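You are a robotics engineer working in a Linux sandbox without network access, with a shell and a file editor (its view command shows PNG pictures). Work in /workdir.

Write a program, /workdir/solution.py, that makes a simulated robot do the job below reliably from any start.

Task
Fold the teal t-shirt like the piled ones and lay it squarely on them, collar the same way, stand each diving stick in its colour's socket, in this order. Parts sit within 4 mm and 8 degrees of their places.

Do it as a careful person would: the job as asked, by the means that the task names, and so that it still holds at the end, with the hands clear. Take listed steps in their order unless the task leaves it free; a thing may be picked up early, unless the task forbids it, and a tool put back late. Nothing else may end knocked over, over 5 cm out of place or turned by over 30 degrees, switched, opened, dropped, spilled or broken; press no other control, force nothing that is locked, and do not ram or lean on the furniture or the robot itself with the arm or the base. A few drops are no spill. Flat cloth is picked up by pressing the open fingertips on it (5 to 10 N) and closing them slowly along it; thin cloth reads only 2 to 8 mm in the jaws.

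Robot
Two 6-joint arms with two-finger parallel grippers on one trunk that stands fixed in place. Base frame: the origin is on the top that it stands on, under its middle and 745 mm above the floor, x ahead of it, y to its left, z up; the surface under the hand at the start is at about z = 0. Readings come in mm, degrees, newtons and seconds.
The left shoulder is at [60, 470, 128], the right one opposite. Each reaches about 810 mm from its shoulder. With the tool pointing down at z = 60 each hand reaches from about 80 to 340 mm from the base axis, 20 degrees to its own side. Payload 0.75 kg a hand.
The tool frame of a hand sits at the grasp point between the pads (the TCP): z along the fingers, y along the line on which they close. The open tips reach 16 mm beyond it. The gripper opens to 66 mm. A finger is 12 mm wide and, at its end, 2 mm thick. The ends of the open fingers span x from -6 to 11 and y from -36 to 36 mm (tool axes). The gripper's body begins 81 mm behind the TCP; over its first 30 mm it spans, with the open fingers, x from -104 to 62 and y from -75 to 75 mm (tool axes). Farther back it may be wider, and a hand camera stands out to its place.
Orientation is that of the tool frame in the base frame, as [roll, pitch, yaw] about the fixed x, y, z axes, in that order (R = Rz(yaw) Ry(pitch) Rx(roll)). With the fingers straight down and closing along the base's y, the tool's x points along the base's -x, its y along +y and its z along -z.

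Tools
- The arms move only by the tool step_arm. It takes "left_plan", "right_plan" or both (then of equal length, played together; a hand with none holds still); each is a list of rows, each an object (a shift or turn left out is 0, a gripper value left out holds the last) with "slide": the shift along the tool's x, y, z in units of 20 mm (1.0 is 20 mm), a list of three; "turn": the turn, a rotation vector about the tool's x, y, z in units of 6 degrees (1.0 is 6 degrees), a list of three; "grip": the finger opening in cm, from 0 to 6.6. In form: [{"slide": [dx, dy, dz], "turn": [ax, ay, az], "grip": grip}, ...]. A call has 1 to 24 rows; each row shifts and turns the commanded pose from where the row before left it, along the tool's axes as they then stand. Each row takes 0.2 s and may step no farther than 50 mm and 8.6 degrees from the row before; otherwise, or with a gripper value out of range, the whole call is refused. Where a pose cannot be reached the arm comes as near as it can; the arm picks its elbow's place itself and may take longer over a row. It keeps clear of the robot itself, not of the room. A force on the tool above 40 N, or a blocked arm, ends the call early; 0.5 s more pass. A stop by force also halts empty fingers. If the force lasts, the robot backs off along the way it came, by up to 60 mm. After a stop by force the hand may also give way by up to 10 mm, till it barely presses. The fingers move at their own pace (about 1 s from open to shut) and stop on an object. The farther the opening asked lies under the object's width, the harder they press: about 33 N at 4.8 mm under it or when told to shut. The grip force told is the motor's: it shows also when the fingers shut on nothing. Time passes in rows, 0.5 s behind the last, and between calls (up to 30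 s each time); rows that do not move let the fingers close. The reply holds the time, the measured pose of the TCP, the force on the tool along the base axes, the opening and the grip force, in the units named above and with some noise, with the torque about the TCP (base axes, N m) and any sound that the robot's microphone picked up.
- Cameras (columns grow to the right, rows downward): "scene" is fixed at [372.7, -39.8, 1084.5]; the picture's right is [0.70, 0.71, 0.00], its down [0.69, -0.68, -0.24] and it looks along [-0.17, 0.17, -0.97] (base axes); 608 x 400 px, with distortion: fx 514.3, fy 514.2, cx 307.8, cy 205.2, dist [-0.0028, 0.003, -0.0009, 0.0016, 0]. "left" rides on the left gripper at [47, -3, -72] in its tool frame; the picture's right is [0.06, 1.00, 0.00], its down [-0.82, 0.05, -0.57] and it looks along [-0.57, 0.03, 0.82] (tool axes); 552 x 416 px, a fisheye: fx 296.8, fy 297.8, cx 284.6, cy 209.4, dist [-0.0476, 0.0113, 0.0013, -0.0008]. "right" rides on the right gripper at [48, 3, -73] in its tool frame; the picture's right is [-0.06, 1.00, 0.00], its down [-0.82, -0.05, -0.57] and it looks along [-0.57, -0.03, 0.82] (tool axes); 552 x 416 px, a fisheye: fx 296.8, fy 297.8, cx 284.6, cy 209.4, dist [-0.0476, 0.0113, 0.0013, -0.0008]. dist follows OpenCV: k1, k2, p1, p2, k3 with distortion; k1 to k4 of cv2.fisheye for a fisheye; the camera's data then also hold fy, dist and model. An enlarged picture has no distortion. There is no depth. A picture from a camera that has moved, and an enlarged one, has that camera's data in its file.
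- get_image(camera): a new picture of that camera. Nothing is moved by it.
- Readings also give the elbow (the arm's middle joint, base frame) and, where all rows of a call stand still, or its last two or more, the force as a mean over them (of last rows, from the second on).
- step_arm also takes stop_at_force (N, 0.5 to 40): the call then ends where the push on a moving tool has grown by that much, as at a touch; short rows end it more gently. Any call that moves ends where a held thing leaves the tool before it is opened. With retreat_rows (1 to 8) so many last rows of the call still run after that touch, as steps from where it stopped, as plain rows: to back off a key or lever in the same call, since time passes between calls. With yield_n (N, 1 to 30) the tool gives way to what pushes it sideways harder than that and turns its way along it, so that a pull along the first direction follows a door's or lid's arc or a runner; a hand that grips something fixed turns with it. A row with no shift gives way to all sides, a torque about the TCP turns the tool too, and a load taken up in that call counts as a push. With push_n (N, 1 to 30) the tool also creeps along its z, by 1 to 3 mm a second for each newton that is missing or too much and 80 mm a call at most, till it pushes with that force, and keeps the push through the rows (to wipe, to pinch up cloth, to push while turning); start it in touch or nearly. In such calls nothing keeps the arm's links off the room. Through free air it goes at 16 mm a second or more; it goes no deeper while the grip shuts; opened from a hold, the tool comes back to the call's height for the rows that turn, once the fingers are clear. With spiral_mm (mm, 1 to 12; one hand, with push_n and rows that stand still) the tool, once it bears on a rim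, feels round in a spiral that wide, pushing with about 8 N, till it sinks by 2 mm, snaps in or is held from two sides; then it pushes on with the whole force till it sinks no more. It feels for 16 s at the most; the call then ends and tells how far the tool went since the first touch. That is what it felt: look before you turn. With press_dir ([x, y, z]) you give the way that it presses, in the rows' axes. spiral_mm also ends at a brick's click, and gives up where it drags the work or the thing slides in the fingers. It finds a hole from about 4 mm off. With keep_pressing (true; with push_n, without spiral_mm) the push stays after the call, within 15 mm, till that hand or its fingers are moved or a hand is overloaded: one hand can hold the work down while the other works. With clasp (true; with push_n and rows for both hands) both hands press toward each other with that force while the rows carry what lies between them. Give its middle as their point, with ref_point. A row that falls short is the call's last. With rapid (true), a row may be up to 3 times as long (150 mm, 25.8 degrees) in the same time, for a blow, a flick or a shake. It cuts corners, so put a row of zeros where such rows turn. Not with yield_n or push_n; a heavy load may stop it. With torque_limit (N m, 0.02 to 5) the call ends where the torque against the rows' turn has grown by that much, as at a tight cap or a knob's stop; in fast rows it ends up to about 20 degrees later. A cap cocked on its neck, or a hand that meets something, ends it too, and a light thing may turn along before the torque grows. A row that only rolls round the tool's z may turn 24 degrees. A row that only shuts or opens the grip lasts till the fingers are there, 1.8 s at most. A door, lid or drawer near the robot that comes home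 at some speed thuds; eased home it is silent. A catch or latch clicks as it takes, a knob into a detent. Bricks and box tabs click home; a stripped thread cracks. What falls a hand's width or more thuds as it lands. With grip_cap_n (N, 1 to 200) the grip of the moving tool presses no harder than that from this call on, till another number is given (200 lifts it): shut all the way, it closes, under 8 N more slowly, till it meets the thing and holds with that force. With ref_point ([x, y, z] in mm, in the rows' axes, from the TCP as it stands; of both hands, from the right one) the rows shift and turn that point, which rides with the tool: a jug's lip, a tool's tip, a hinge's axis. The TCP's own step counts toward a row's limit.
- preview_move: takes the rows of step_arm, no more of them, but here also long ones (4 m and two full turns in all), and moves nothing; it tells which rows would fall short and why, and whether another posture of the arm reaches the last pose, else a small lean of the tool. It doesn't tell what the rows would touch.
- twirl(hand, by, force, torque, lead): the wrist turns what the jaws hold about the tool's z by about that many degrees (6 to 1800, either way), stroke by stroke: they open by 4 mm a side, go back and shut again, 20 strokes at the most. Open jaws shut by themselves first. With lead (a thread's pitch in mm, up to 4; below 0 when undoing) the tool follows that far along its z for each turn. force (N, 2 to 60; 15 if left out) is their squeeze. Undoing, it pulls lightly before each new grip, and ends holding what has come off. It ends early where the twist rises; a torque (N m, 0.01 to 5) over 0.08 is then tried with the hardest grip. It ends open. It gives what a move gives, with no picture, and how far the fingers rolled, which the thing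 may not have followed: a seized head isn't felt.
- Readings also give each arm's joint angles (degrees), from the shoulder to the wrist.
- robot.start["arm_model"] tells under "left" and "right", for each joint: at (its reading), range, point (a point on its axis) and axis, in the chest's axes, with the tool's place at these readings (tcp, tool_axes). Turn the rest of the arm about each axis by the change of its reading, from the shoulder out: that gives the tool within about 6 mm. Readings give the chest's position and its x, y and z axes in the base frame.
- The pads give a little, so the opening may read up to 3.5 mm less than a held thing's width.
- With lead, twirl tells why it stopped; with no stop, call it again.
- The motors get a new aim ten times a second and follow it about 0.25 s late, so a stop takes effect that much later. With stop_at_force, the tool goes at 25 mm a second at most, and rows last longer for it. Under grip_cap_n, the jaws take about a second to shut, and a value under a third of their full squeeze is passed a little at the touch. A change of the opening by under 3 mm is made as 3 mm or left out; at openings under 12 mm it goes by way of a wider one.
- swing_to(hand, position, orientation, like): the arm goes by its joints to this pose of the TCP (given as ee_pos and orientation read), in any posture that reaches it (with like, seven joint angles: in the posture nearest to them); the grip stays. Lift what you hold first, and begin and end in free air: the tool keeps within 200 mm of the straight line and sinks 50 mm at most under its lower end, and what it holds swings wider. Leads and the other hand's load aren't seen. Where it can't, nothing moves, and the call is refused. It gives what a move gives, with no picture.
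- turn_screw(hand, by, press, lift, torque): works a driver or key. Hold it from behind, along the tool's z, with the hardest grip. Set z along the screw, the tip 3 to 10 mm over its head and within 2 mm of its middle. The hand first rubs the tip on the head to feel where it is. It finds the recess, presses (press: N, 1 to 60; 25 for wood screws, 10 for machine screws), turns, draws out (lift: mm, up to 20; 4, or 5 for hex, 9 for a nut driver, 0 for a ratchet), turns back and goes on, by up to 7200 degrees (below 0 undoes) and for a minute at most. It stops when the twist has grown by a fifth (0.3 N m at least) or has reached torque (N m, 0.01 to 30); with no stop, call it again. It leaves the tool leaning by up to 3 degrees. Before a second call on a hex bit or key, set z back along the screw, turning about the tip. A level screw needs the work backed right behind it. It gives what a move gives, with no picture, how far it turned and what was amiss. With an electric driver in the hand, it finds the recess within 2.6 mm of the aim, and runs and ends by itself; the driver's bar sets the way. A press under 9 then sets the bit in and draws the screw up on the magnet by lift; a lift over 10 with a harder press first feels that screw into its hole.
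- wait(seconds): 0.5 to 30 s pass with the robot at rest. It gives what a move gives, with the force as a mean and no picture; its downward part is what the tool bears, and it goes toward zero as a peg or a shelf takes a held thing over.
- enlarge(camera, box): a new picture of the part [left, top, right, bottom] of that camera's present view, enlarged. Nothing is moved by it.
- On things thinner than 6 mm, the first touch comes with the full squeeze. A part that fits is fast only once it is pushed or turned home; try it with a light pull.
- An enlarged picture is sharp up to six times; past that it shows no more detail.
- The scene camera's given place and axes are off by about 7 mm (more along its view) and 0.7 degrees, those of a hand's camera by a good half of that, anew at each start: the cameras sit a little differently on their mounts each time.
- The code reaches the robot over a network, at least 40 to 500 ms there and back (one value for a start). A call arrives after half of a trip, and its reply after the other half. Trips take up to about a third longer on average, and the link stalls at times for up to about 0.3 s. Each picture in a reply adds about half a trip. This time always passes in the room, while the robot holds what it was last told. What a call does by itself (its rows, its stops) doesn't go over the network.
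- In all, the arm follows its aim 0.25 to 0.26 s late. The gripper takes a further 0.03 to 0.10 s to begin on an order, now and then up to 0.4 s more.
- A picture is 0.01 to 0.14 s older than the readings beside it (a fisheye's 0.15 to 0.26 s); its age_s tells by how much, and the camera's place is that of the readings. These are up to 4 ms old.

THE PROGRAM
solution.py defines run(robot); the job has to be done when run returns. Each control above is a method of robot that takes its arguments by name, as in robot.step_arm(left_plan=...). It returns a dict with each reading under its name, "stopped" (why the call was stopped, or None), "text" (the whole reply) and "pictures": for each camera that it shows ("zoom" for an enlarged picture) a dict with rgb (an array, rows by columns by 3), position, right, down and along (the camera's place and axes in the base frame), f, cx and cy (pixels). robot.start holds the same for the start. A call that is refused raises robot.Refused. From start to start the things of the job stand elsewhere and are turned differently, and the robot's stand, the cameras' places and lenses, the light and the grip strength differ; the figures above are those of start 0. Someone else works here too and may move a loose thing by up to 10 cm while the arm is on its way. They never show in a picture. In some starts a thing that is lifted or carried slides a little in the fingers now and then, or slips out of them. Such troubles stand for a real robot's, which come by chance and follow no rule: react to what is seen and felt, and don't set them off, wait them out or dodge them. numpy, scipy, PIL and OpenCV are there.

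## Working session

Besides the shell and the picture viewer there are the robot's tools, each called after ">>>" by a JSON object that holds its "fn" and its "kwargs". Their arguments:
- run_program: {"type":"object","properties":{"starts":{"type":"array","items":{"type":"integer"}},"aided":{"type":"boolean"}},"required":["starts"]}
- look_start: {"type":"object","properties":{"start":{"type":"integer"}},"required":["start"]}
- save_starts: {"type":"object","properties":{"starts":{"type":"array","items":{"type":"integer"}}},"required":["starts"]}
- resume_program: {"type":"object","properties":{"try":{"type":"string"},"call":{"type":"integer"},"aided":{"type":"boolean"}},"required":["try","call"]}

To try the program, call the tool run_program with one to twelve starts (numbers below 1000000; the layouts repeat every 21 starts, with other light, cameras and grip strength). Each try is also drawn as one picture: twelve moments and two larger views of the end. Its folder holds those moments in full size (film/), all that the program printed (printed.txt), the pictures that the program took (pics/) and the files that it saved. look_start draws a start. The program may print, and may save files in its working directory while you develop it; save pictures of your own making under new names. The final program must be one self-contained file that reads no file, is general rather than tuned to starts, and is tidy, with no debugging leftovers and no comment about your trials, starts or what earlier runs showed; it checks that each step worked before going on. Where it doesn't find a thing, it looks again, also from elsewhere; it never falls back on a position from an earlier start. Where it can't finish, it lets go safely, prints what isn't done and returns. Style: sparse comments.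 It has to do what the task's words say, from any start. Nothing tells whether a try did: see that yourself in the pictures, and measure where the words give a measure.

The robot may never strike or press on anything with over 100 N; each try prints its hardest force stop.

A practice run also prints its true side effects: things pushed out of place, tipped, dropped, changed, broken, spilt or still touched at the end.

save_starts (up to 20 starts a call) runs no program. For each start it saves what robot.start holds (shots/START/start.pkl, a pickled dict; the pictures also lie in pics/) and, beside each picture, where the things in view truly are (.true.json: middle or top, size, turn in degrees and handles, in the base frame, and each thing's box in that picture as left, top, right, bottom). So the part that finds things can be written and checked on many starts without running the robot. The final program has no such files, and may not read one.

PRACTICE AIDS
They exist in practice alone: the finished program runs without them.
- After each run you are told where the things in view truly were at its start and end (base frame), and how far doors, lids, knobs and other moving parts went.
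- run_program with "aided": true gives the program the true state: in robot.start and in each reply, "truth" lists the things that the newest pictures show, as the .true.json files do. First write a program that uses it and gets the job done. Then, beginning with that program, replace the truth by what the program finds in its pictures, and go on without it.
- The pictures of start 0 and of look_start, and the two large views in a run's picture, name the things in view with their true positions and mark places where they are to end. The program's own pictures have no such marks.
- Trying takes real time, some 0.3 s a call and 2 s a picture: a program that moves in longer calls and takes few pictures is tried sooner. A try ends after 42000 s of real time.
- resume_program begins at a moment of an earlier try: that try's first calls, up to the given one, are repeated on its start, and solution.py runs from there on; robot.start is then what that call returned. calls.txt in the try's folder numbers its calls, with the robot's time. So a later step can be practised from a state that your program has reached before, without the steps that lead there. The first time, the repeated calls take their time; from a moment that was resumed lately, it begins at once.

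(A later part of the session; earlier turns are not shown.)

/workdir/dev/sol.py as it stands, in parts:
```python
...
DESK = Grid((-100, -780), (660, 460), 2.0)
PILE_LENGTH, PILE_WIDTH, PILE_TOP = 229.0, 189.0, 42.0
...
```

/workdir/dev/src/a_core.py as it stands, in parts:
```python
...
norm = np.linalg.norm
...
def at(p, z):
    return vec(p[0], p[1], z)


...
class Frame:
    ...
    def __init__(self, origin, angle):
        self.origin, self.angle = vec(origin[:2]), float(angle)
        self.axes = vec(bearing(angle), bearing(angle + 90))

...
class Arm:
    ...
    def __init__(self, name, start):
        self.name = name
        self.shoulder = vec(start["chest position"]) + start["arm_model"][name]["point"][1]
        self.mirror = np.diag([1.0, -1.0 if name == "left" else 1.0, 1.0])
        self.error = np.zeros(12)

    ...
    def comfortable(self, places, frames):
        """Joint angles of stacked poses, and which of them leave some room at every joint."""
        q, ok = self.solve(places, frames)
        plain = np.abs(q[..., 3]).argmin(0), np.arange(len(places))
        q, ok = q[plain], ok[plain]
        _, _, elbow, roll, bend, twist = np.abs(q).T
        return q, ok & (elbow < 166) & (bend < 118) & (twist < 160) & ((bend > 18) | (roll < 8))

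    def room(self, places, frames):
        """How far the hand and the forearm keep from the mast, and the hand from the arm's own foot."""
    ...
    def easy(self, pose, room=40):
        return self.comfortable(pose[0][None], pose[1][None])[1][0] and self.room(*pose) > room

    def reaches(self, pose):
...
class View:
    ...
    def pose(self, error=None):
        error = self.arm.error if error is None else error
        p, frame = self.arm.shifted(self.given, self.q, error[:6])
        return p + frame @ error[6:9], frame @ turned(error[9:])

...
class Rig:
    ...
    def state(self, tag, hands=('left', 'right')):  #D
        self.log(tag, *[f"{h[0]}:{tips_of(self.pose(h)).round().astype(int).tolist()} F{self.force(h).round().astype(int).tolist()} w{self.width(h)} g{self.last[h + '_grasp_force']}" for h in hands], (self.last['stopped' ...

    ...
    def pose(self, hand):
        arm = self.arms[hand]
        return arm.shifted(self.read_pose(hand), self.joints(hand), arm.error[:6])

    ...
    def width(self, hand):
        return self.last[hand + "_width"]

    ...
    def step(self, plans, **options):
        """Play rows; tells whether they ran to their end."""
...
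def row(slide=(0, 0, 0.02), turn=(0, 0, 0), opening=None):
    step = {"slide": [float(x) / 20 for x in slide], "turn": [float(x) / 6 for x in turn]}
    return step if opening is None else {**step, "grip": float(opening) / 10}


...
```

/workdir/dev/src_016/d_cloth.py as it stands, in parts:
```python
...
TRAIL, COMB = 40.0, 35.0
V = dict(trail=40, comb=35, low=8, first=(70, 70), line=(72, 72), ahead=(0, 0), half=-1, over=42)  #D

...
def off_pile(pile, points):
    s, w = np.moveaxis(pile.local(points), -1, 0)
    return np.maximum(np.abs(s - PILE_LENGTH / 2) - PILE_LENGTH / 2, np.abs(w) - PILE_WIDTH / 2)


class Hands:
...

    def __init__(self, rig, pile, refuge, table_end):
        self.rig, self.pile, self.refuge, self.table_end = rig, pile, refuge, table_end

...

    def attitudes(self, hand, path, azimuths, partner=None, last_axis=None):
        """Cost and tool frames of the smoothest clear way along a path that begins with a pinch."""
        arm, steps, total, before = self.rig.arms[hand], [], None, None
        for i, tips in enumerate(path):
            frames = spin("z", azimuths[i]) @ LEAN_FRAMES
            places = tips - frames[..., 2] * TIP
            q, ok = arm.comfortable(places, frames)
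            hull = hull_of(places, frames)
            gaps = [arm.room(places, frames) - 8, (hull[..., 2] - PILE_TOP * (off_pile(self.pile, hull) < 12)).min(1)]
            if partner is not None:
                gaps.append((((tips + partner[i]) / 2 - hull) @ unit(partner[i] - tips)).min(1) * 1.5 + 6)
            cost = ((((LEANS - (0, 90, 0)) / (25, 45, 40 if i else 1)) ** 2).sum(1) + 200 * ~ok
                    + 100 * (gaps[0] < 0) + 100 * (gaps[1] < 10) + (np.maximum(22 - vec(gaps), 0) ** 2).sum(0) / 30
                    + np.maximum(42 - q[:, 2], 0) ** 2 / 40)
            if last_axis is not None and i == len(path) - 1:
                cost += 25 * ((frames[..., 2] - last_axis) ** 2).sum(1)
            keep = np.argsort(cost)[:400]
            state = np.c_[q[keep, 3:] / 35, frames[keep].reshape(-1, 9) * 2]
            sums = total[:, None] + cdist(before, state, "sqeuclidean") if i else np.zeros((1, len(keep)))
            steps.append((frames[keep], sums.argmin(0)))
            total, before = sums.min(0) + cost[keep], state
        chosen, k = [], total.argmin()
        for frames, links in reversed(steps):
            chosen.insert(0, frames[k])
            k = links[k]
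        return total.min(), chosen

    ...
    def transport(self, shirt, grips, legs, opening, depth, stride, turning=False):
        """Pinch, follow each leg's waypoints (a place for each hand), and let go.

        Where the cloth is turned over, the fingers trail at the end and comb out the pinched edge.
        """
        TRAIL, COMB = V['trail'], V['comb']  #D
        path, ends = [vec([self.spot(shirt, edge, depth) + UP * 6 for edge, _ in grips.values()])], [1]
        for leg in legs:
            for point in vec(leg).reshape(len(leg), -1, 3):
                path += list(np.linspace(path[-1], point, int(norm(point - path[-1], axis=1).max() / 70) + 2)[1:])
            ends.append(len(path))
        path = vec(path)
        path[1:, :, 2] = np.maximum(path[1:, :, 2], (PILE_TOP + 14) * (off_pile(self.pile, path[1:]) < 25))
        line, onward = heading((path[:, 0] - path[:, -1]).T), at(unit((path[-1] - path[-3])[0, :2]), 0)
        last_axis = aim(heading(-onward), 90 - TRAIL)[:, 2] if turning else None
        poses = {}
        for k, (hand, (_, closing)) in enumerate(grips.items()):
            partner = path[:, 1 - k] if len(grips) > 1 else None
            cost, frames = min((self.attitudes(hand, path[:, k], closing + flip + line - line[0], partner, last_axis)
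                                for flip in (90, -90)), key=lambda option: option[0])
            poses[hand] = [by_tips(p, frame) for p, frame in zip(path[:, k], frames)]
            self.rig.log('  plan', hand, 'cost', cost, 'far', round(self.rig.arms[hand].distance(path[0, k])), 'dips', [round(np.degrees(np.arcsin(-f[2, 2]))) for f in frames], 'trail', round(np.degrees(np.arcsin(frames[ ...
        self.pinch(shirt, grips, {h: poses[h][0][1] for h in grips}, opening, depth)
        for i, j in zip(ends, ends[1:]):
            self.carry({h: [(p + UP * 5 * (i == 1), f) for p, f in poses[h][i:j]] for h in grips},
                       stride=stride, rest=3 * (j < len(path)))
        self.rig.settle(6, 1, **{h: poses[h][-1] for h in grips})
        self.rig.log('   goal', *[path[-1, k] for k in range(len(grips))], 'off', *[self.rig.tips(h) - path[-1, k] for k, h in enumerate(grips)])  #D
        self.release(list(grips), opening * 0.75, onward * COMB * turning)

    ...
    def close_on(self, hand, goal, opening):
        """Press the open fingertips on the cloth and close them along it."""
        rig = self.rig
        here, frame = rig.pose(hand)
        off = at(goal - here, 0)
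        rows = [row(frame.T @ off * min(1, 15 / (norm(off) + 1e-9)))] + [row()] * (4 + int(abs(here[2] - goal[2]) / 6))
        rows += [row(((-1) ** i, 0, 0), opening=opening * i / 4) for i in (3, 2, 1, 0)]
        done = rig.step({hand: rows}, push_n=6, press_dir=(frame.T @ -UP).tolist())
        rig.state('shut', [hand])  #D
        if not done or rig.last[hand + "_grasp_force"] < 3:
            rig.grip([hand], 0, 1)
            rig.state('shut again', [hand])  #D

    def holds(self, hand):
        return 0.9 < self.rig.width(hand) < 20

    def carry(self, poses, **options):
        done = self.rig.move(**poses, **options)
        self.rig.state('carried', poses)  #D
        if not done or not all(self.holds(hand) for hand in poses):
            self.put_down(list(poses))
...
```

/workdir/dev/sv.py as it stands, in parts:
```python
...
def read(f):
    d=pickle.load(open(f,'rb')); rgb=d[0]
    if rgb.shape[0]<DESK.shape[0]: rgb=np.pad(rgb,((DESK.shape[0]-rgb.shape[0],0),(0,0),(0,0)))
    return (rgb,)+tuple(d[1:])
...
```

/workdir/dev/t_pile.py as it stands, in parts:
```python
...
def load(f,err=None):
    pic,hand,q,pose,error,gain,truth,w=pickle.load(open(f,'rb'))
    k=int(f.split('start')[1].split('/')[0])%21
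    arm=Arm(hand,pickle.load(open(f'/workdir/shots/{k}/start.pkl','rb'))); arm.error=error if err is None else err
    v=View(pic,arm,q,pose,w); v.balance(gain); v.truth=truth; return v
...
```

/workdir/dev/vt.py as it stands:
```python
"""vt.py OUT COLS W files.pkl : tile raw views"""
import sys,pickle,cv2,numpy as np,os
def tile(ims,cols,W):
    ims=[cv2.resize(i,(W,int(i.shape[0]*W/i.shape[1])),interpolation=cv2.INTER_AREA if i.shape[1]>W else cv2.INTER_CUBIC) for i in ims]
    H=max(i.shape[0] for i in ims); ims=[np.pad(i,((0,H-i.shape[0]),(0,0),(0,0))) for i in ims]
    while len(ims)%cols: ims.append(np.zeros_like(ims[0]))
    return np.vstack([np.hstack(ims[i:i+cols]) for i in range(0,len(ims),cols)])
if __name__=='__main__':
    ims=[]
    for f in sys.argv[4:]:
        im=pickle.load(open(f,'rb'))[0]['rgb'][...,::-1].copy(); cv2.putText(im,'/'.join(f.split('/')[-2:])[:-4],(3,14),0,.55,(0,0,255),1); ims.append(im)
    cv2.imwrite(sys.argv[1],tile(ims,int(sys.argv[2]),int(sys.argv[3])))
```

```bash
cd /workdir/dev; sed -n '/def fold_in/,$p' src_015/e_shirt.py; cat src_015/z_main.py | tail -12; cat fake3.py
```

```text
    def fold_in(self, body, side, edge, line):
        """Turn the cloth at a point of the edge over the line w = line."""
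        depth = THIN_PINCH / 2 - 2
        s, w = body.local(self.hands.spot(self.shirt, edge, depth))
        free = max(side * (w - line) - THIN_PINCH / 2, 8)
        self.rig.log('FOLD', side, 'at', s, w, 'line', line, 'free', free)  #D
        arc = [at(body.place(max(s, 18), line + side * free * share), z)
               for share, z in ((0.7, 14 + free / 2), (0, 14 + free * 0.75), (-0.7, 18 + free * 0.45), (-1, 24))]
        self.hands.transport(self.shirt, {"right": (edge, body.angle - side * 90)}, [arc], THIN_PINCH, depth, V['trail'], 28)  #D
        self.hands.transport(self.shirt, {"right": (edge, body.angle - side * 90)}, [arc], THIN_PINCH, depth, TRAIL, 28)  #F

    def fold_flaps(self, body, edges, lines):
        folds = [fold for fold in zip((1, -1), edges, lines) if fold[0] * (body.local(fold[1])[1] - fold[2]) > 26]
        for fold in folds:
            self.fold_in(body, *fold)
        if folds:
            self.look(body.places([(80, 0), (310, 0)]))
            body = self.follow(body)
        return body

    def fold_hem_corners(self, body):
        s, w = body.local(self.shirt.outline).T
        middle = np.clip((w[s < s.min() + 70].max() + w[s < s.min() + 70].min()) / 2, -12, 12)
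        return self.fold_flaps(body, self.corners_toward(body, -1), (middle + HEM_FOLD, middle - HEM_FOLD))

    def fold_sleeves(self, body):
        s = body.local(self.shirt.outline)[:, 0]
        among = np.abs(s - LENGTH + 135) < 22
        among = np.abs(s - LENGTH + V['sleeve']) < 22  #D
        return self.fold_flaps(body, [self.shirt.farthest(side * body.axes[1], among) for side in (1, -1)], (FOLD, -FOLD))

    def tuck_in(self, body):
        return self.fold_flaps(body, [self.shirt.farthest(side * body.axes[1]) for side in (1, -1)], (FOLD, -FOLD))

    def end_grips(self, frame, way, depth):
        """Grips at the corners of an end of the shirt, and the s and w of the pinches."""
        edges = self.corners_toward(frame, way)
        s, w = frame.local([self.hands.spot(self.shirt, edge, depth) for edge in edges]).T
        if w[0] - w[1] < 90 or abs(s[0] - s[1]) > 60:
            raise Upset("the shirt's end is not square")
        return {hand: (edge, frame.angle) for hand, edge in zip(("left", "right"), edges)}, s, w

    def fold_half(self, body):
        depth = THIN_PINCH / 2
        grips, s, w = self.end_grips(body, -1, depth)
        root = s + THIN_PINCH / 2
        run = 2 * (LENGTH - FOLDED_LENGTH - 6 - root)
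        self.rig.log('HALF', s, w, 'to', root + run)  #D
        arc = [both(body, root + run * f, w - w.mean() * f, 20 + run.mean() * z)
               for f, z in ((0.08, 0.15), (0.28, 0.34), (0.5, 0.41), (0.72, 0.34), (0.92, 0.16), (1, 0.04))]
        self.hands.transport(self.shirt, grips, [arc], THIN_PINCH + 4, depth, V['trail'])  #D
        self.hands.transport(self.shirt, grips, [arc], THIN_PINCH + 4, depth, TRAIL)  #F
        self.look([body.place(300, 0)])
        return self.follow(body)

    def lay_on_pile(self, angle, way, bias=(0, 0)):
        """Hang the folded shirt from its fold, which is its near (-1) or far (1) end, and lay it on the pile."""
        frame, _, width = squared(self.shirt.outline, angle)
        s = frame.local(self.shirt.outline)[:, 0]
        THICK_PINCH = V['over']  #D
        length, neck, depth = np.ptp(s), s.max() if way < 0 else s.min(), THICK_PINCH / 2
        self.rig.log('TRANSFER', 'size', length, width, 'angle', frame.angle - angle, 'bias', vec(bias))  #D
        if abs(length - PILE_LENGTH) > 45 or abs(width - PILE_WIDTH) > 45:
            raise Upset("the folded shirt is out of shape")
        grips, s, w = self.end_grips(frame, way, depth)
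        free = np.abs(s - neck) - THICK_PINCH / 2
        onto = Frame(self.pile.place((PILE_LENGTH - length) / 2 + bias[0], bias[1]), self.pile.angle)
        self.rig.log('  grips', s, w, 'free', free)  #D
        lifting = [both(frame, s - way * ahead, w, self.shirt.height + z) for ahead, z in ((35, 70), (80, 170))]
        lifting += [both(onto, ahead, w, PILE_TOP + free + 45) for ahead in ((100, 30, 0) if way > 0 else (30, 0))]
        if way < 0:
            lifting.insert(2, both(frame, s + 100, w, PILE_TOP + free + 45))
        laying = [both(onto, free * f, w, PILE_TOP + free * z) for f, z in ((0.02, 1.0), (0.22, 0.8), (0.52, 0.54), (0.8, 0.3))]
        laying.append(both(onto, free - 8, w, PILE_TOP + 24))
        self.hands.transport(self.shirt, grips, [lifting, laying], THICK_PINCH, depth, V['trail'], 30)  #D
        self.hands.transport(self.shirt, grips, [lifting, laying], THICK_PINCH, depth, TRAIL, 30)  #F
        self.look_at_pile()

    def turn_onto_pile(self, body):
        rig = self.rig
        rig.move(right=park(rig, "right"))
        self.pile = self.hands.pile = find_pile(rig, self.pile.place(PILE_LENGTH / 2, 0))
        rig.move(left=(vec(250, 330, 280), aim(-40, 90), 66))
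        self.lay_on_pile(body.angle, -1)

    def judge(self):
        """Whether the shirt on the pile is well folded, whether it lies squarely, and how far its middle is off."""
        shirt, size = self.shirt, vec(PILE_LENGTH, PILE_WIDTH)
        frame = squared(shirt.outline, self.pile.angle)[0]
        own, placed = frame.local(shirt.outline), self.pile.local(shirt.outline) - (PILE_LENGTH / 2, 0)
        overhang = np.r_[placed.max(0), -placed.min(0)] - np.tile(size / 2, 2)
        collar = find_collar(shirt, 75, 4.0, Frame(frame.origin, frame.angle + 180), 45, 20)
        self.rig.log('RESULT', 'size', np.ptp(own, axis=0), 'overhang far,left,near,right', overhang, 'angle', frame.angle - self.pile.angle, 'collar', collar and frame.local(collar.origin), find_collar.best, 'face', face_up(shirt))  #D
        self.rig.log('   TRUE', self.rig.truth.get('teal t-shirt'), self.rig.truth.get('folded white t-shirt'))  #D
        for swing, slant in ((-50, 55), (0, 62)): look_at(self.rig, 'left', at(self.pile.place(115, 0), 55), 270, swing, slant, lowest=110); self.rig.log('oblique')  #D
        self.rig.move(left=(vec(250, 330, 280), aim(-40, 90), 66))  #D
        neat = (face_up(shirt) and (np.abs(np.ptp(own, axis=0) - size) < 27).all()
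                and collar is not None and abs(frame.local(collar.origin)[1]) < 22)
        square = overhang.max() < 15 and overhang.min() > -20 and abs(wrap(frame.angle - self.pile.angle)) < 6
        return neat, square, (placed.max(0) + placed.min(0)) / 2

    def square_up(self):
        """Lay the shirt on the pile anew until it lies squarely; tells whether it is done."""
        bias = vec(0, 0)
        for tries_left in (2, 1, 0):
            neat, square, off = self.judge()
            if not neat or square or not tries_left:
                return neat and square
            if time.time() - self.rig.t0 > 6000: raise Trouble('dev time')  #D
            bias = np.clip(bias - 0.7 * off, -25, 25)
            self.lay_on_pile(self.pile.angle, 1, bias)

    def run(self):
        for _ in range(3):
            try:
                body = self.spread()
                for step in (self.fold_hem_corners, self.fold_sleeves, self.tuck_in, self.fold_half, self.turn_onto_pile):
                    body = self.persist(step, body)
                if self.square_up():
                    return
                self.lead = self.neck_point(Frame(self.pile.origin, self.pile.angle + 180))
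            except Upset as upset:  #D
                self.rig.log('UPSET', upset)  #D
            except Upset:  #F
                self.look()
            if time.time() - self.rig.t0 > 3500: raise Trouble('dev time')  #D
        raise Trouble("the t-shirt does not lie neatly on the pile")
        except (Trouble, robot.Refused) as trouble:
            rig.log('TROUBLE', trouble)  #D
            print(f"Not done ({part}): {trouble}")
        except Exception as e:  #D
            import traceback; rig.log(traceback.format_exc()); print('EXC', repr(e)[:100], [(x.name, x.lineno) for x in traceback.extract_tb(e.__traceback__)][-2:])  #D
        stand_clear(rig)
    rig.log('END', [(n, t.get('centre'), t.get('tilt')) for n, t in rig.truth.items()])  #D


VARIANTS = {k: dict(trail=t, over=o, sleeve=z) for k, (t, o, z) in {  #D
    0: (40, 32, 135), 3: (0, 32, 135), 4: (40, 26, 135), 5: (0, 26, 110), 7: (40, 38, 110), 10: (40, 32, 110),  #D
    11: (0, 38, 135), 12: (40, 26, 110), 13: (40, 32, 150), 14: (0, 32, 150), 17: (40, 32, 135), 20: (0, 32, 110)}.items()}  #D
"""fake3.py K.. : dry run of the whole job with a staged polygon for the cloth"""
import sys,os,inspect; sys.path.insert(0,'/workdir/dev')
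import sol; from sol import *
from fake2 import Fake
def go(k):
    d=f'/tmp/fake_start{k}'; os.system(f'rm -rf {d}'); os.makedirs(d); os.chdir(d); f=Fake(k); f.start['truth']=[]
    t=f.T['teal t-shirt']; c=vec(t['centre'][:2]); F=Frame(c,heading(vec(t['neck'][:2])-c))
    f.poly=F.places([(135,0),(60,80),(-60,100),(-120,60),(-120,-30),(-60,-80),(70,-70)]); f.cloth=lambda s:s.poly; f.folds=0
    sym=lambda h:h+[(s,-w) for s,w in h[::-1]]; neck=[(401,60),(410,49),(402,35),(395,20),(393,0.1)]
    def release(self,hands,opening,*a):
        st={x.function:x.frame for x in inspect.stack()}; job=st['run'].f_locals['shirt']
        if 'draw_out' in st: f.poly=job.bed.places([(15,0),(-200,65),(-410,75),(-440,-10),(-280,-55),(-275,-105),(-45,-50)])
        elif 'lay_by_diagonal' in st: f.poly=job.slant.places([(-22,0),(425,0),(440,170),(360,220),(330,160),(135,255)])
        elif "fetch" in st: f.poly=f.poly+(30,10)
        elif 'lay_by_hem' in st: f.poly=Frame(job.lane.place(18,0),job.lane.angle).places(sym([(-18,150),(230,150),(221,192),(320,230),(357,150)]+neck))
        elif 'fold_in' in st:
            f.folds+=1; hem=f.folds>=2; sl=f.folds>=4
            if f.folds%2==0: f.poly=Frame(job.lane.place(18,0),job.lane.angle).places(sym([(-18,82 if hem else 150)]+([(387,88)] if sl else [(230,150),(221,192),(320,230),(357,150)])+neck))
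        elif 'draw_nearer' in st: f.poly=f.poly+job.lane.axes[1]*35*((job.lane.local(f.poly)[:,:1]<100)|('fold_half' not in st))
        elif 'fold_half' in st: f.poly=Frame(job.lane.place(18,0),job.lane.angle).places([(s if V['half']<0 else 378-s,w) for s,w in sym([(188,92),(387,88)]+neck)])
        elif 'lay_on_pile' in st: f.poly=job.pile.places([(414-s,w) for s,w in sym([(188,92),(387,88)]+neck)]); f.done=True
        old(self,hands,opening,*a)
    Hands.release=release; sol.face_up=lambda s:getattr(f,'done',False); StickJob.still_there=lambda *a:True
    gi=f.get_image; f.get_image=lambda camera:{'pictures':gi(camera)['pictures']}
    if 'sticks' not in sys.argv: StickJob.run=lambda s:None
    else: ShirtJob.run=lambda s:None; f.cloth=None; ShirtJob.look=lambda s,x=None:type('B',(),{'views':[]})
    sol.run(f); print(k,'end',f.c['t'],getattr(f,'done',0),flush=True)
old=Hands.release
if __name__=='__main__':
    for k in [int(a) for a in sys.argv[1:] if a.isdigit()]: go(k)
```

```bash
cd /workdir/dev; cat build.py; ls; ls ../runs | wc -l
```

```text
"""build.py [final] : joins src/*.py into solution.py; lines tagged #D are for development, #F for the final file"""
import sys,glob,re
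final='final' in sys.argv; extra=[a for a in sys.argv[1:] if a.endswith('.py')]
src=''.join(open(f).read() for f in sorted(glob.glob('/workdir/dev/src/*.py'))+extra)
out=[]
for l in src.split('\n'):
    if l.endswith('#D'):
        if not final: out.append(l)
    elif l.endswith('#F'):
        if final: out.append(l[:-2].rstrip())
    else: out.append(l)
txt='\n'.join(out)
if final: txt=re.sub(r'\n{3,}(?=[ ]+\S)','\n\n',re.sub(r'\n{4,}','\n\n\n',txt))
open('/workdir/solution.py','w').write(txt)
if not final: open('/workdir/dev/sol.py','w').write(txt)
__pycache__
build.py
calan.py
calan2.py
calan3.py
colan.py
colan2.py
d1.py
exp009.py
fake.py
fake2.py
fake3.py
heap.py
lib.py
m0.png
m1.png
m2.png
m3.png
mont.py
p1.py
pinches.py
seq.py
sol.py
solution_012.py
src
src_012
src_013
src_015
src_016
stk.py
sv.py
t.png
t1.png
t2.png
t_cal.py
t_chk.py
t_col.py
t_col2.py
t_flat.py
t_foot.py
t_lane.py
t_per.py
t_pile.py
t_pile2.py
t_plan.py
t_stick.py
t_sun.py
t_tail.py
t_tail2.py
t_tpl.py
t_tpl2.py
t_tpl3.py
t_x.py
tile.py
tv.py
vt.py
x_cloth.py
x_fake.py
x_grip.py
x_probe.py
x_sticks.py
94
```

```bash
cd /workdir/dev; cat x_grip.py | head -60; grep -E 'collar|HEM|DRAW|DIAG|body' ../runs/016_start108/log.txt | cut -c1-200
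```

```text
def run(robot):
    rig = Rig(robot)
    k = int(os.getcwd().split('start')[-1])
    rig.move(left=park(rig, "left"), right=park(rig, "right"))
    rig.move(left=(vec(250, 330, 280), aim(-40, 90), 66))
    shirt = survey(rig, "right", [(330, -430), (330, -200)], pick_shirt, 5, [(300, 0)])
    arm = rig.arms["right"]
    h = "right"
    for n in range(7):
        try:
            m = (n + k) % 7
            way = bearing(-150 + 50 * n)
            edge = shirt.farthest(way)
            tips = at(shirt.inset(edge, 26), 12)
            az = min((heading(way) + 90, heading(way) - 90), key=lambda a: abs(wrap(a - arm.toward(tips))))
            frame = aim(az, 90)
            p, _ = by_tips(tips, frame)
            opening = 30
            rig.move(right=[(at(p, 130), frame, opening), (p + UP * 20, frame), (p, frame)])
            down = dict(push_n=6, press_dir=[0, 0, 1])
            push = [row()] * 7
            steps = lambda seq: [row(((-1) ** i, 0, 0), opening=opening * i / 4) for i in seq]
            st = lambda tag: rig.log('P', m, tag, rig.width(h), rig.last[h + '_grasp_force'], 'z', round(rig.tips(h)[2]), rig.last['stopped'])
            if m in (0, 2, 6):
                rig.step({h: push + steps((3, 2, 1, 0))}, **down)
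            elif m == 1:
                rig.step({h: push + steps((3, 2, 1, 0))}, grip_cap_n=25, **down)
            elif m == 3:
                rig.step({h: push + steps((0,)) + [row((0, 0, 0))] * 3}, grip_cap_n=25, **down)
            elif m == 4:
                rig.step({h: push + steps((0,)) + [row((0, 0, 0))] * 3}, **down)
            elif m == 5:
                rig.step({h: push + steps((0,)) + [row((0, 0, 0))] * 3}, grip_cap_n=7, **down)
            st('shut')
            if m == 2:
                rig.step({h: [row((0, 0, 0), opening=0)]}, grip_cap_n=25)
            elif m == 5:
                rig.step({h: [row((0, 0, 0), opening=0)]}, grip_cap_n=200)
            elif m == 6:
                rig.step({h: [row((1, 0, 0), opening=rig.width(h)), row((-1, 0, 0), opening=0)]})
            else:
                rig.step({h: [row((0, 0, 0))] * 2})
            st('then')
            here = rig.pose(h)[0]
            rig.move(right=(here + UP * 45, frame))
            st('lift')
            rig.move(right=(here + UP * 12, frame))
            rig.step({h: [row(opening=35), row((0, 0, -30)), row((0, 0, -45))]}, grip_cap_n=200)
        except Exception as e:
            import traceback; rig.log(traceback.format_exc()); print('EXC', repr(e)[:100])
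[45 t=81.8 r=252] DRAW OUT [271.3, -330.0] 163.9 lead None collar 3.5329037 [0, 0]
[54 t=96.0 r=288] DRAW OUT [222.4, -281.9] 149.2 lead None collar 3.452183 [0, 0]
[67 t=122.8 r=777] DIAGONAL [373.8, -153.9] [276.3, -588.4] 396.6
[86 t=155.9 r=1244] collar None 7.0021133 square 38.0 area 90044.0
[86 t=155.9 r=1244] HEM [106.5, -244.7] [263.7, -446.0] 255.4 half 128.0
[109 t=202.5 r=1938] collar None 5.5354605 square -1.4 area 121176.0
[109 t=202.5 r=1938] HEM [116.5, -42.3] [109.4, -331.4] 289.2 half 133.6
[132 t=242.1 r=2662] collar None 5.3945193 square -3.1 area 123196.0
[132 t=242.1 r=2662] HEM [128.5, -48.2] [112.7, -343.1] 295.3 half 136.6
[155 t=283.5 r=3491] collar None 6.169922 square 1.4 area 120272.0
[155 t=283.5 r=3491] DRAW OUT [434.8, -360.8] -54.3 lead None collar 4.0002913 [0, 0]
[167 t=306.6 r=3877] DIAGONAL [358.3, -144.8] [342.2, -585.8] 402.5
[186 t=339.4 r=4410] collar None 7.273887 square 38.2 area 92580.0
```

```bash
cd /workdir/dev; cat t_lane.py; cat seq.py; grep -n "easy(" src/*.py; for k in 015 016; do for d in ../runs/${k}_start*; do echo -n "$(basename $d) "; grep -E '\] (lane|slant)' $d/log.txt | sed 's/^\[[^]]*\] //' | cut -c1-110 | tr '\n' ' '; echo; done; done | head -12
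```

```text
import sys,json,pickle; sys.path.insert(0,'/workdir/dev')
from sol import *
from vt import tile
ims=[]
for k in range(21):
    T={t['name']:t for c in('scene','left','right') for t in json.load(open(f'/workdir/shots/{k}/pics/000_{c}.true.json'))['things']}
    class R: start=pickle.load(open(f'/workdir/shots/{k}/start.pkl','rb'))
    rig=Rig(R); t=T['folded white t-shirt']; a=t['yaw']-90; pile=Frame(vec(t['centre'][:2])-bearing(a)*114,a)
    st=vec([vec(T[n]['centre'][:2])+[0,d] for n in T if n.endswith('stick') for d in(-60,0,60)]); edge=520 if k in(3,17,20) else 562
    lane=plan_lane(rig,pile,st,edge); m=plan_lane.margins
    print(k,lane.origin,lane.angle,m.round())
    im=np.full((*DESK.shape,3),255,np.uint8); P=lambda pts,c: cv2.polylines(im,[DESK.pixels(pts)],True,c)
    P(pile.places([(0,-95),(229,-95),(229,95),(0,95)]),(0,0,0)); h=[(0,150),(250,150),(235,215),(320,245),(380,150),(410,50)]
    P(lane.places(h+[(s,-w) for s,w in h[::-1]]),(150,120,0)); P([(edge,-780),(edge,400)],(0,0,255)); P([vec(60,470)+bearing(a)*745 for a in range(0,360,3)],(0,200,0)); P([vec(80,-470)+bearing(a)*108 for a in range(22,360,45)],(0,0,0))
    for i in range(0,18,3): P(st[i:i+3],(200,0,200))
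    cv2.putText(im,str(k),(10,20),0,.7,(0,0,0)); ims.append(im[:,50:500])
cv2.imwrite('t.png',tile(ims,5,300))
"""seq.py OUT RUN W N from_tag starts.. : per start one row with the N shirt surveys from the one just before the first from_tag on"""
import sys,re; sys.path.insert(0,'/workdir/dev')
from sv import *
out,run,W,N,tag=sys.argv[1:6]; ims=[]; R=int(os.environ.get('R',290))
for k in sys.argv[6:]:
    d=f'/workdir/runs/{run}_start{k}'; L=open(d+'/log.txt').read().split('\n'); fs=[]; on=False
    for i,l in enumerate(L):
        if '] survey' in l and '] pile' not in L[i+1]:
            f=f'{d}/s{int(l[1:].split()[0]):03d}.pkl'; fs=fs+[f] if on else [f]
        if re.search(tag,l): on=True
    fs=fs[:int(N)] if on else []
    ims+=[draw(f,R=R) for f in fs]+[np.zeros((2*R,2*R,3),np.uint8)]*(int(N)-len(fs))
cv2.imwrite(out,tile(ims,int(N),int(W)))
src/a_core.py:212:    def easy(self, pose, room=40):
src/b_marks.py:99:        if pose[0][2] > lowest and arm.easy(pose):
src/f_sticks.py:144:            if self.arm.easy(low, -5) and self.arm.inverse(high) is not None:
src/f_sticks.py:146:                         - np.abs(self.arm.inverse(low)[[3, 5]]).sum() / 60 - 8 * (not self.arm.easy(high, 10)))
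src/f_sticks.py:156:            if self.arm.easy(pose, 10) and self.arm.easy((pose[0] + UP * 60, pose[1]), 10):
015_start101 lane [90.0, -160.0] 0.0 edge 502.0 [182, 151, 81, 47, 17, 122, 109, 144, 89, 36, 25] slant [290.0, -365.0] 70.0 [166, 97, 170, 211, 117, 69, 67, 58, 129, 52, 33, 84] 
015_start104 lane [90.0, -160.0] 0.0 edge 522.0 [182, 150, 81, 47, 37, 142, 151, 209, 95, 36, 25] slant [275.0, -380.0] 65.0 [133, 98, 162, 241, 110, 70, 73, 61, 199, 61, 36, 64] 
015_start84 lane [110.0, -170.0] 0.0 edge 566.0 [170, 134, 62, 38, 61, 166, 111, 122, 83, 33, 45] slant [290.0, -380.0] 60.0 [90, 109, 211, 200, 95, 79, 92, 58, 108, 60, 38, 77] 
015_start87 lane [120.0, -200.0] 0.0 edge 510.0 [101, 64, 31, -9, -5, 100, 45, -23, 56, 52, 55] slant [260.0, -425.0] 60.0 [74, 67, 105, 127, 134, 99, 50, 32, 50, 39, 38, 37] 
015_start88 lane [110.0, -170.0] 0.0 edge 560.0 [132, 96, 62, 39, 55, 160, 48, 67, 52, 33, 45] slant [290.0, -395.0] 60.0 [79, 95, 139, 132, 109, 91, 78, 52, 64, 47, 38, 73] 
015_start89 lane [160.0, -270.0] 24.0 edge 568.0 [66, 106, 86, 55, 28, 52, 74, 56, 51, 65, 40] slant [290.0, -395.0] 60.0 [79, 94, 111, 60, 109, 91, 77, 60, 111, 40, 50, 72] 
015_start91 lane [140.0, -190.0] 0.0 edge 564.0 [108, 65, 29, 27, 29, 134, 26, 29, 50, 32, 75] slant [305.0, -395.0] 60.0 [69, 92, 127, 105, 113, 101, 78, 41, 60, 41, 38, 87] 
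015_start94 lane [170.0, -320.0] 18.0 edge 570.0 [-22, -2, 4, 12, 10, 55, -26, 3, 29, 102, 63] slant [290.0, -335.0] 80.0 [246, 92, 27, 41, 130, 61, 54, 195, 33, 61, 37, 99] 
015_start95 lane [160.0, -260.0] 21.0 edge 576.0 [77, 105, 77, 50, 30, 65, 92, 60, 64, 56, 46] slant [290.0, -395.0] 60.0 [79, 95, 172, 103, 109, 91, 78, 68, 122, 50, 48, 73] 
015_start96 lane [170.0, -310.0] 18.0 edge 564.0 [-12, 7, 13, 20, 4, 49, -19, -7, 48, 94, 63] slant [260.0, -335.0] 80.0 [263, 91, 20, 35, 129, 53, 61, 219, 42, 63, 37, 73] 
015_start97 lane [110.0, -170.0] 0.0 edge 560.0 [170, 134, 62, 39, 55, 160, 58, 71, 68, 33, 45] slant [275.0, -395.0] 60.0 [89, 96, 167, 164, 106, 81, 78, 67, 73, 50, 38, 58] 
015_start98 lane [120.0, -180.0] 0.0 edge 568.0 [159, 83, 48, 27, 53, 158, 36, 35, 38, 36, 55] slant [275.0, -410.0] 55.0 [44, 92, 98, 109, 104, 96, 82, 46, 54, 40, 40, 53] 
```

```bash
cd /workdir/dev; python - <<'EOF'
import re
def sub(f,a,b,n=1):
    s=open('src/'+f).read(); assert s.count(a)>=1,(f,a); open('src/'+f,'w').write(s.replace(a,b))
# calibration viewpoints stay in front of the mast
sub('a_core.py','''        return self.comfortable(pose[0][None], pose[1][None])[1][0] and self.room(*pose) > room
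''','''        q, ok = self.comfortable(pose[0][None], pose[1][None])
        return ok[0] and q[0, 0] < 88 and self.room(*pose) > room
''')
s=open('src/d_cloth.py').read()
a=s.index('    def __init__(self, rig, pile, refuge'); b=s.index('    def attitudes')
s=s[:a]+'''    def __init__(self, rig, pile, sticks, refuge, table_end):
        self.rig, self.pile, self.sticks, self.refuge, self.table_end = rig, pile, sticks, refuge, table_end

    def spot(self, shirt, edge, depth):
        """Where to pinch: that far inside the edge, clear of the pile's side, the table's end and the sticks."""
        depth = min(depth, shirt.depths.max())
        places, deeper = DESK.xy[shirt.depths >= depth], shirt.depths[shirt.depths >= depth] - depth
        cost = (norm(places - edge, axis=1) + 1.5 * deeper + 120 * (np.abs(off_pile(self.pile, places) - 4) < 18)
                + 60 * (places[:, 0] > self.table_end - 14) + 40 * (cdist(places, self.sticks).min(1) < 28))
        p = places[(cost < cost.min() + 3) & (norm(places - places[cost.argmin()], axis=1) < 18)].mean(0)
        return at(p, PILE_TOP * (off_pile(self.pile, p) < 0))

'''+s[b:]
open('src/d_cloth.py','w').write(s)
sub('d_cloth.py','''            rig.state('shut again', [hand])  #D

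    def holds(self, hand):
        return 0.9 < self.rig.width(hand) < 20
''','''            rig.state('shut again', [hand])  #D
        for _ in range(2):
            if rig.last[hand + "_grasp_force"] < 6.5 and 0.9 < rig.width(hand) < 5.5:
                rig.step({hand: [row((1, 0, 0), opening=rig.width(hand)), row((-1, 0, 0), opening=0)]})
                rig.state('shut anew', [hand])  #D

    def holds(self, hand):
        return 0.9 < self.rig.width(hand) < 15
''')
sub('d_cloth.py',"V = dict(trail=40, comb=35, low=8, first=(70, 70), line=(72, 72), ahead=(0, 0), half=-1, over=42)  #D","V = dict(first=30, line=68, sleeve=80, over=34, comb=35)  #D")
sub('d_cloth.py',"        TRAIL, COMB = V['trail'], V['comb']  #D\n","")
EOF
grep -h -A1 NEARER ../runs/016_start*/log.txt | cut -c1-150; grep -l NEARER ../runs/016_start*/log.txt; python - <<'EOF'
import json
for k in (0,3,10,12,17):
    T={t['name']:t for c in('scene','left','right') for t in json.load(open(f'/workdir/shots/{k}/pics/000_{c}.true.json'))['things']}
    print(k,[(round(t['centre'][0]),round(t['centre'][1]),round(t['yaw'])) for n,t in T.items() if 'stick' in n or 'white' in n])
EOF
grep -h "shut\b" ../runs/01[56]_start*/log.txt | grep -o ' w[0-9.]*' | tr -d ' w' | sort -n | awk '{a[NR]=$1} END{print NR, a[1], a[int(NR/2)], a[NR-12],a[NR-6],a[NR-3],a[NR-2],a[NR-1],a[NR]}'
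```

```text
[152 t=313.5 r=3916] NEARER 1 17.7
[152 t=313.5 r=3916]   plan right cost 0.1 far 522 dips [90, 90, 90] trail 0
--
[155 t=250.9 r=3120] NEARER -1 11.6
[155 t=250.9 r=3120]   plan right cost 0.0 far 262 dips [90, 90, 90] trail 0
../runs/016_start109/log.txt
../runs/016_start115/log.txt
0 [(469, 410, -30), (521, 219, 127), (369, 235, -38), (520, 443, 0), (411, 403, 88), (445, 158, 153), (172, 189, 79), (295, 435, -180)]
3 [(411, 279, -27), (471, 65, 140), (375, 121, -15), (468, 267, 17), (369, 260, 32), (383, -14, -175), (212, 83, 94), (245, 285, -180)]
10 [(468, 210, -30), (517, 15, 115), (421, 27, -13), (516, 198, 2), (414, 202, 52), (470, 60, 162), (240, -64, 115), (295, 235, -180)]
12 [(468, 210, -30), (526, 53, 124), (397, 31, 4), (517, 226, 7), (416, 226, 46), (468, -7, 161), (295, 235, -180), (207, -74, 109)]
17 [(419, 460, -30), (469, 306, 138), (318, 198, -23), (467, 455, 3), (377, 456, 90), (313, 336, 144), (245, 485, -180), (93, 193, 97)]
591 0.0 4.8 29.7 40.0 43.9 54.0 54.0 54.4
```

```bash
cd /workdir/dev; grep -h "carried" ../runs/01[356]_start*/log.txt | grep -o ' w[0-9.]*' | tr -d ' w' | sort -n | tail -12 | tr '\n' ' '; echo; grep -h "\] shut" ../runs/01[56]_start*/log.txt | grep -o ' w[0-9.]*' | tr -d ' w' | sort -n | awk '$1>9' | tr '\n' ' '; grep -h "\] shut " ../runs/01[56]_start*/log.txt | awk '{for(i=1;i<=NF;i++) if($i ~ /^w[0-9]/ && substr($i,2)+0>20) print}' | cut -c1-190 | head -5; R=300 python seq.py t.png 016 330 5 'HEM' 115 117
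```

```text
7.2 7.2 7.2 7.2 7.2 7.6 7.8 7.8 8.5 8.5 8.5 8.5 
17.4 17.4 17.4 17.4 17.4 17.4 17.5 17.5 17.5 17.5 17.5 17.5 17.5 17.5 17.5 17.5 17.5 17.5 17.5 17.5 17.5 17.5 17.5 17.5 17.5 17.5 17.5 17.5 17.6 17.6 17.6 17.6 17.6 17.6 17.6 17.6 17.6 17.6 17.6 17.6 17.6 17.6 17.6 17.6 17.6 17.6 17.6 17.6 17.6 17.6 17.6 17.6 17.6 17.6 17.6 17.6 17.6 17.6 17.6 17.6 17.6 17.6 17.6 17.6 17.6 17.6 17.6 17.6 17.6 17.6 17.6 17.6 17.6 17.6 17.6 17.6 17.6 17.6 17.6 17.6 17.6 17.6 17.6 17.6 17.6 17.6 17.6 17.6 17.6 17.6 17.6 17.6 17.6 17.6 17.6 17.6 17.6 17.6 17.6 17.6 17.6 17.6 17.6 17.6 17.7 17.7 17.7 17.7 17.7 17.7 17.7 17.7 17.7 17.7 17.7 17.7 17.7 17.7 17.7 17.7 17.7 17.7 17.7 17.7 17.7 17.7 17.7 17.7 17.7 17.7 17.7 17.7 17.7 17.7 17.7 17.8 17.8 17.8 17.8 17.8 17.8 17.8 17.8 17.8 17.8 17.8 17.8 17.8 17.8 17.8 17.8 17.8 17.8 17.8 17.8 17.8 17.8 17.8 17.8 17.8 17.8 17.8 17.8 17.9 17.9 17.9 17.9 18.0 22.1 25.9 25.9 25.9 29.7 29.8 29.8 30.0 33.3 38.0 40.0 40.0 40.0 43.9 54.0 54.0 54.4 [180 t=317.1 r=3503] shut l:[160, -185, 56] F[2, 21, 1] w25.9 g0.0 
[186 t=326.2 r=3552] shut l:[158, -184, 69] F[3, -9, -3] w40.0 g0.1 
[193 t=336.7 r=3663] shut l:[148, -185, 98] F[3, 6, -4] w54.4 g0.1 
[212 t=369.5 r=3883] shut l:[161, -183, 57] F[4, 20, 1] w25.9 g0.1 
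[218 t=379.2 r=3942] shut l:[157, -182, 70] F[3, 1, -4] w40.0 g0.0 
```

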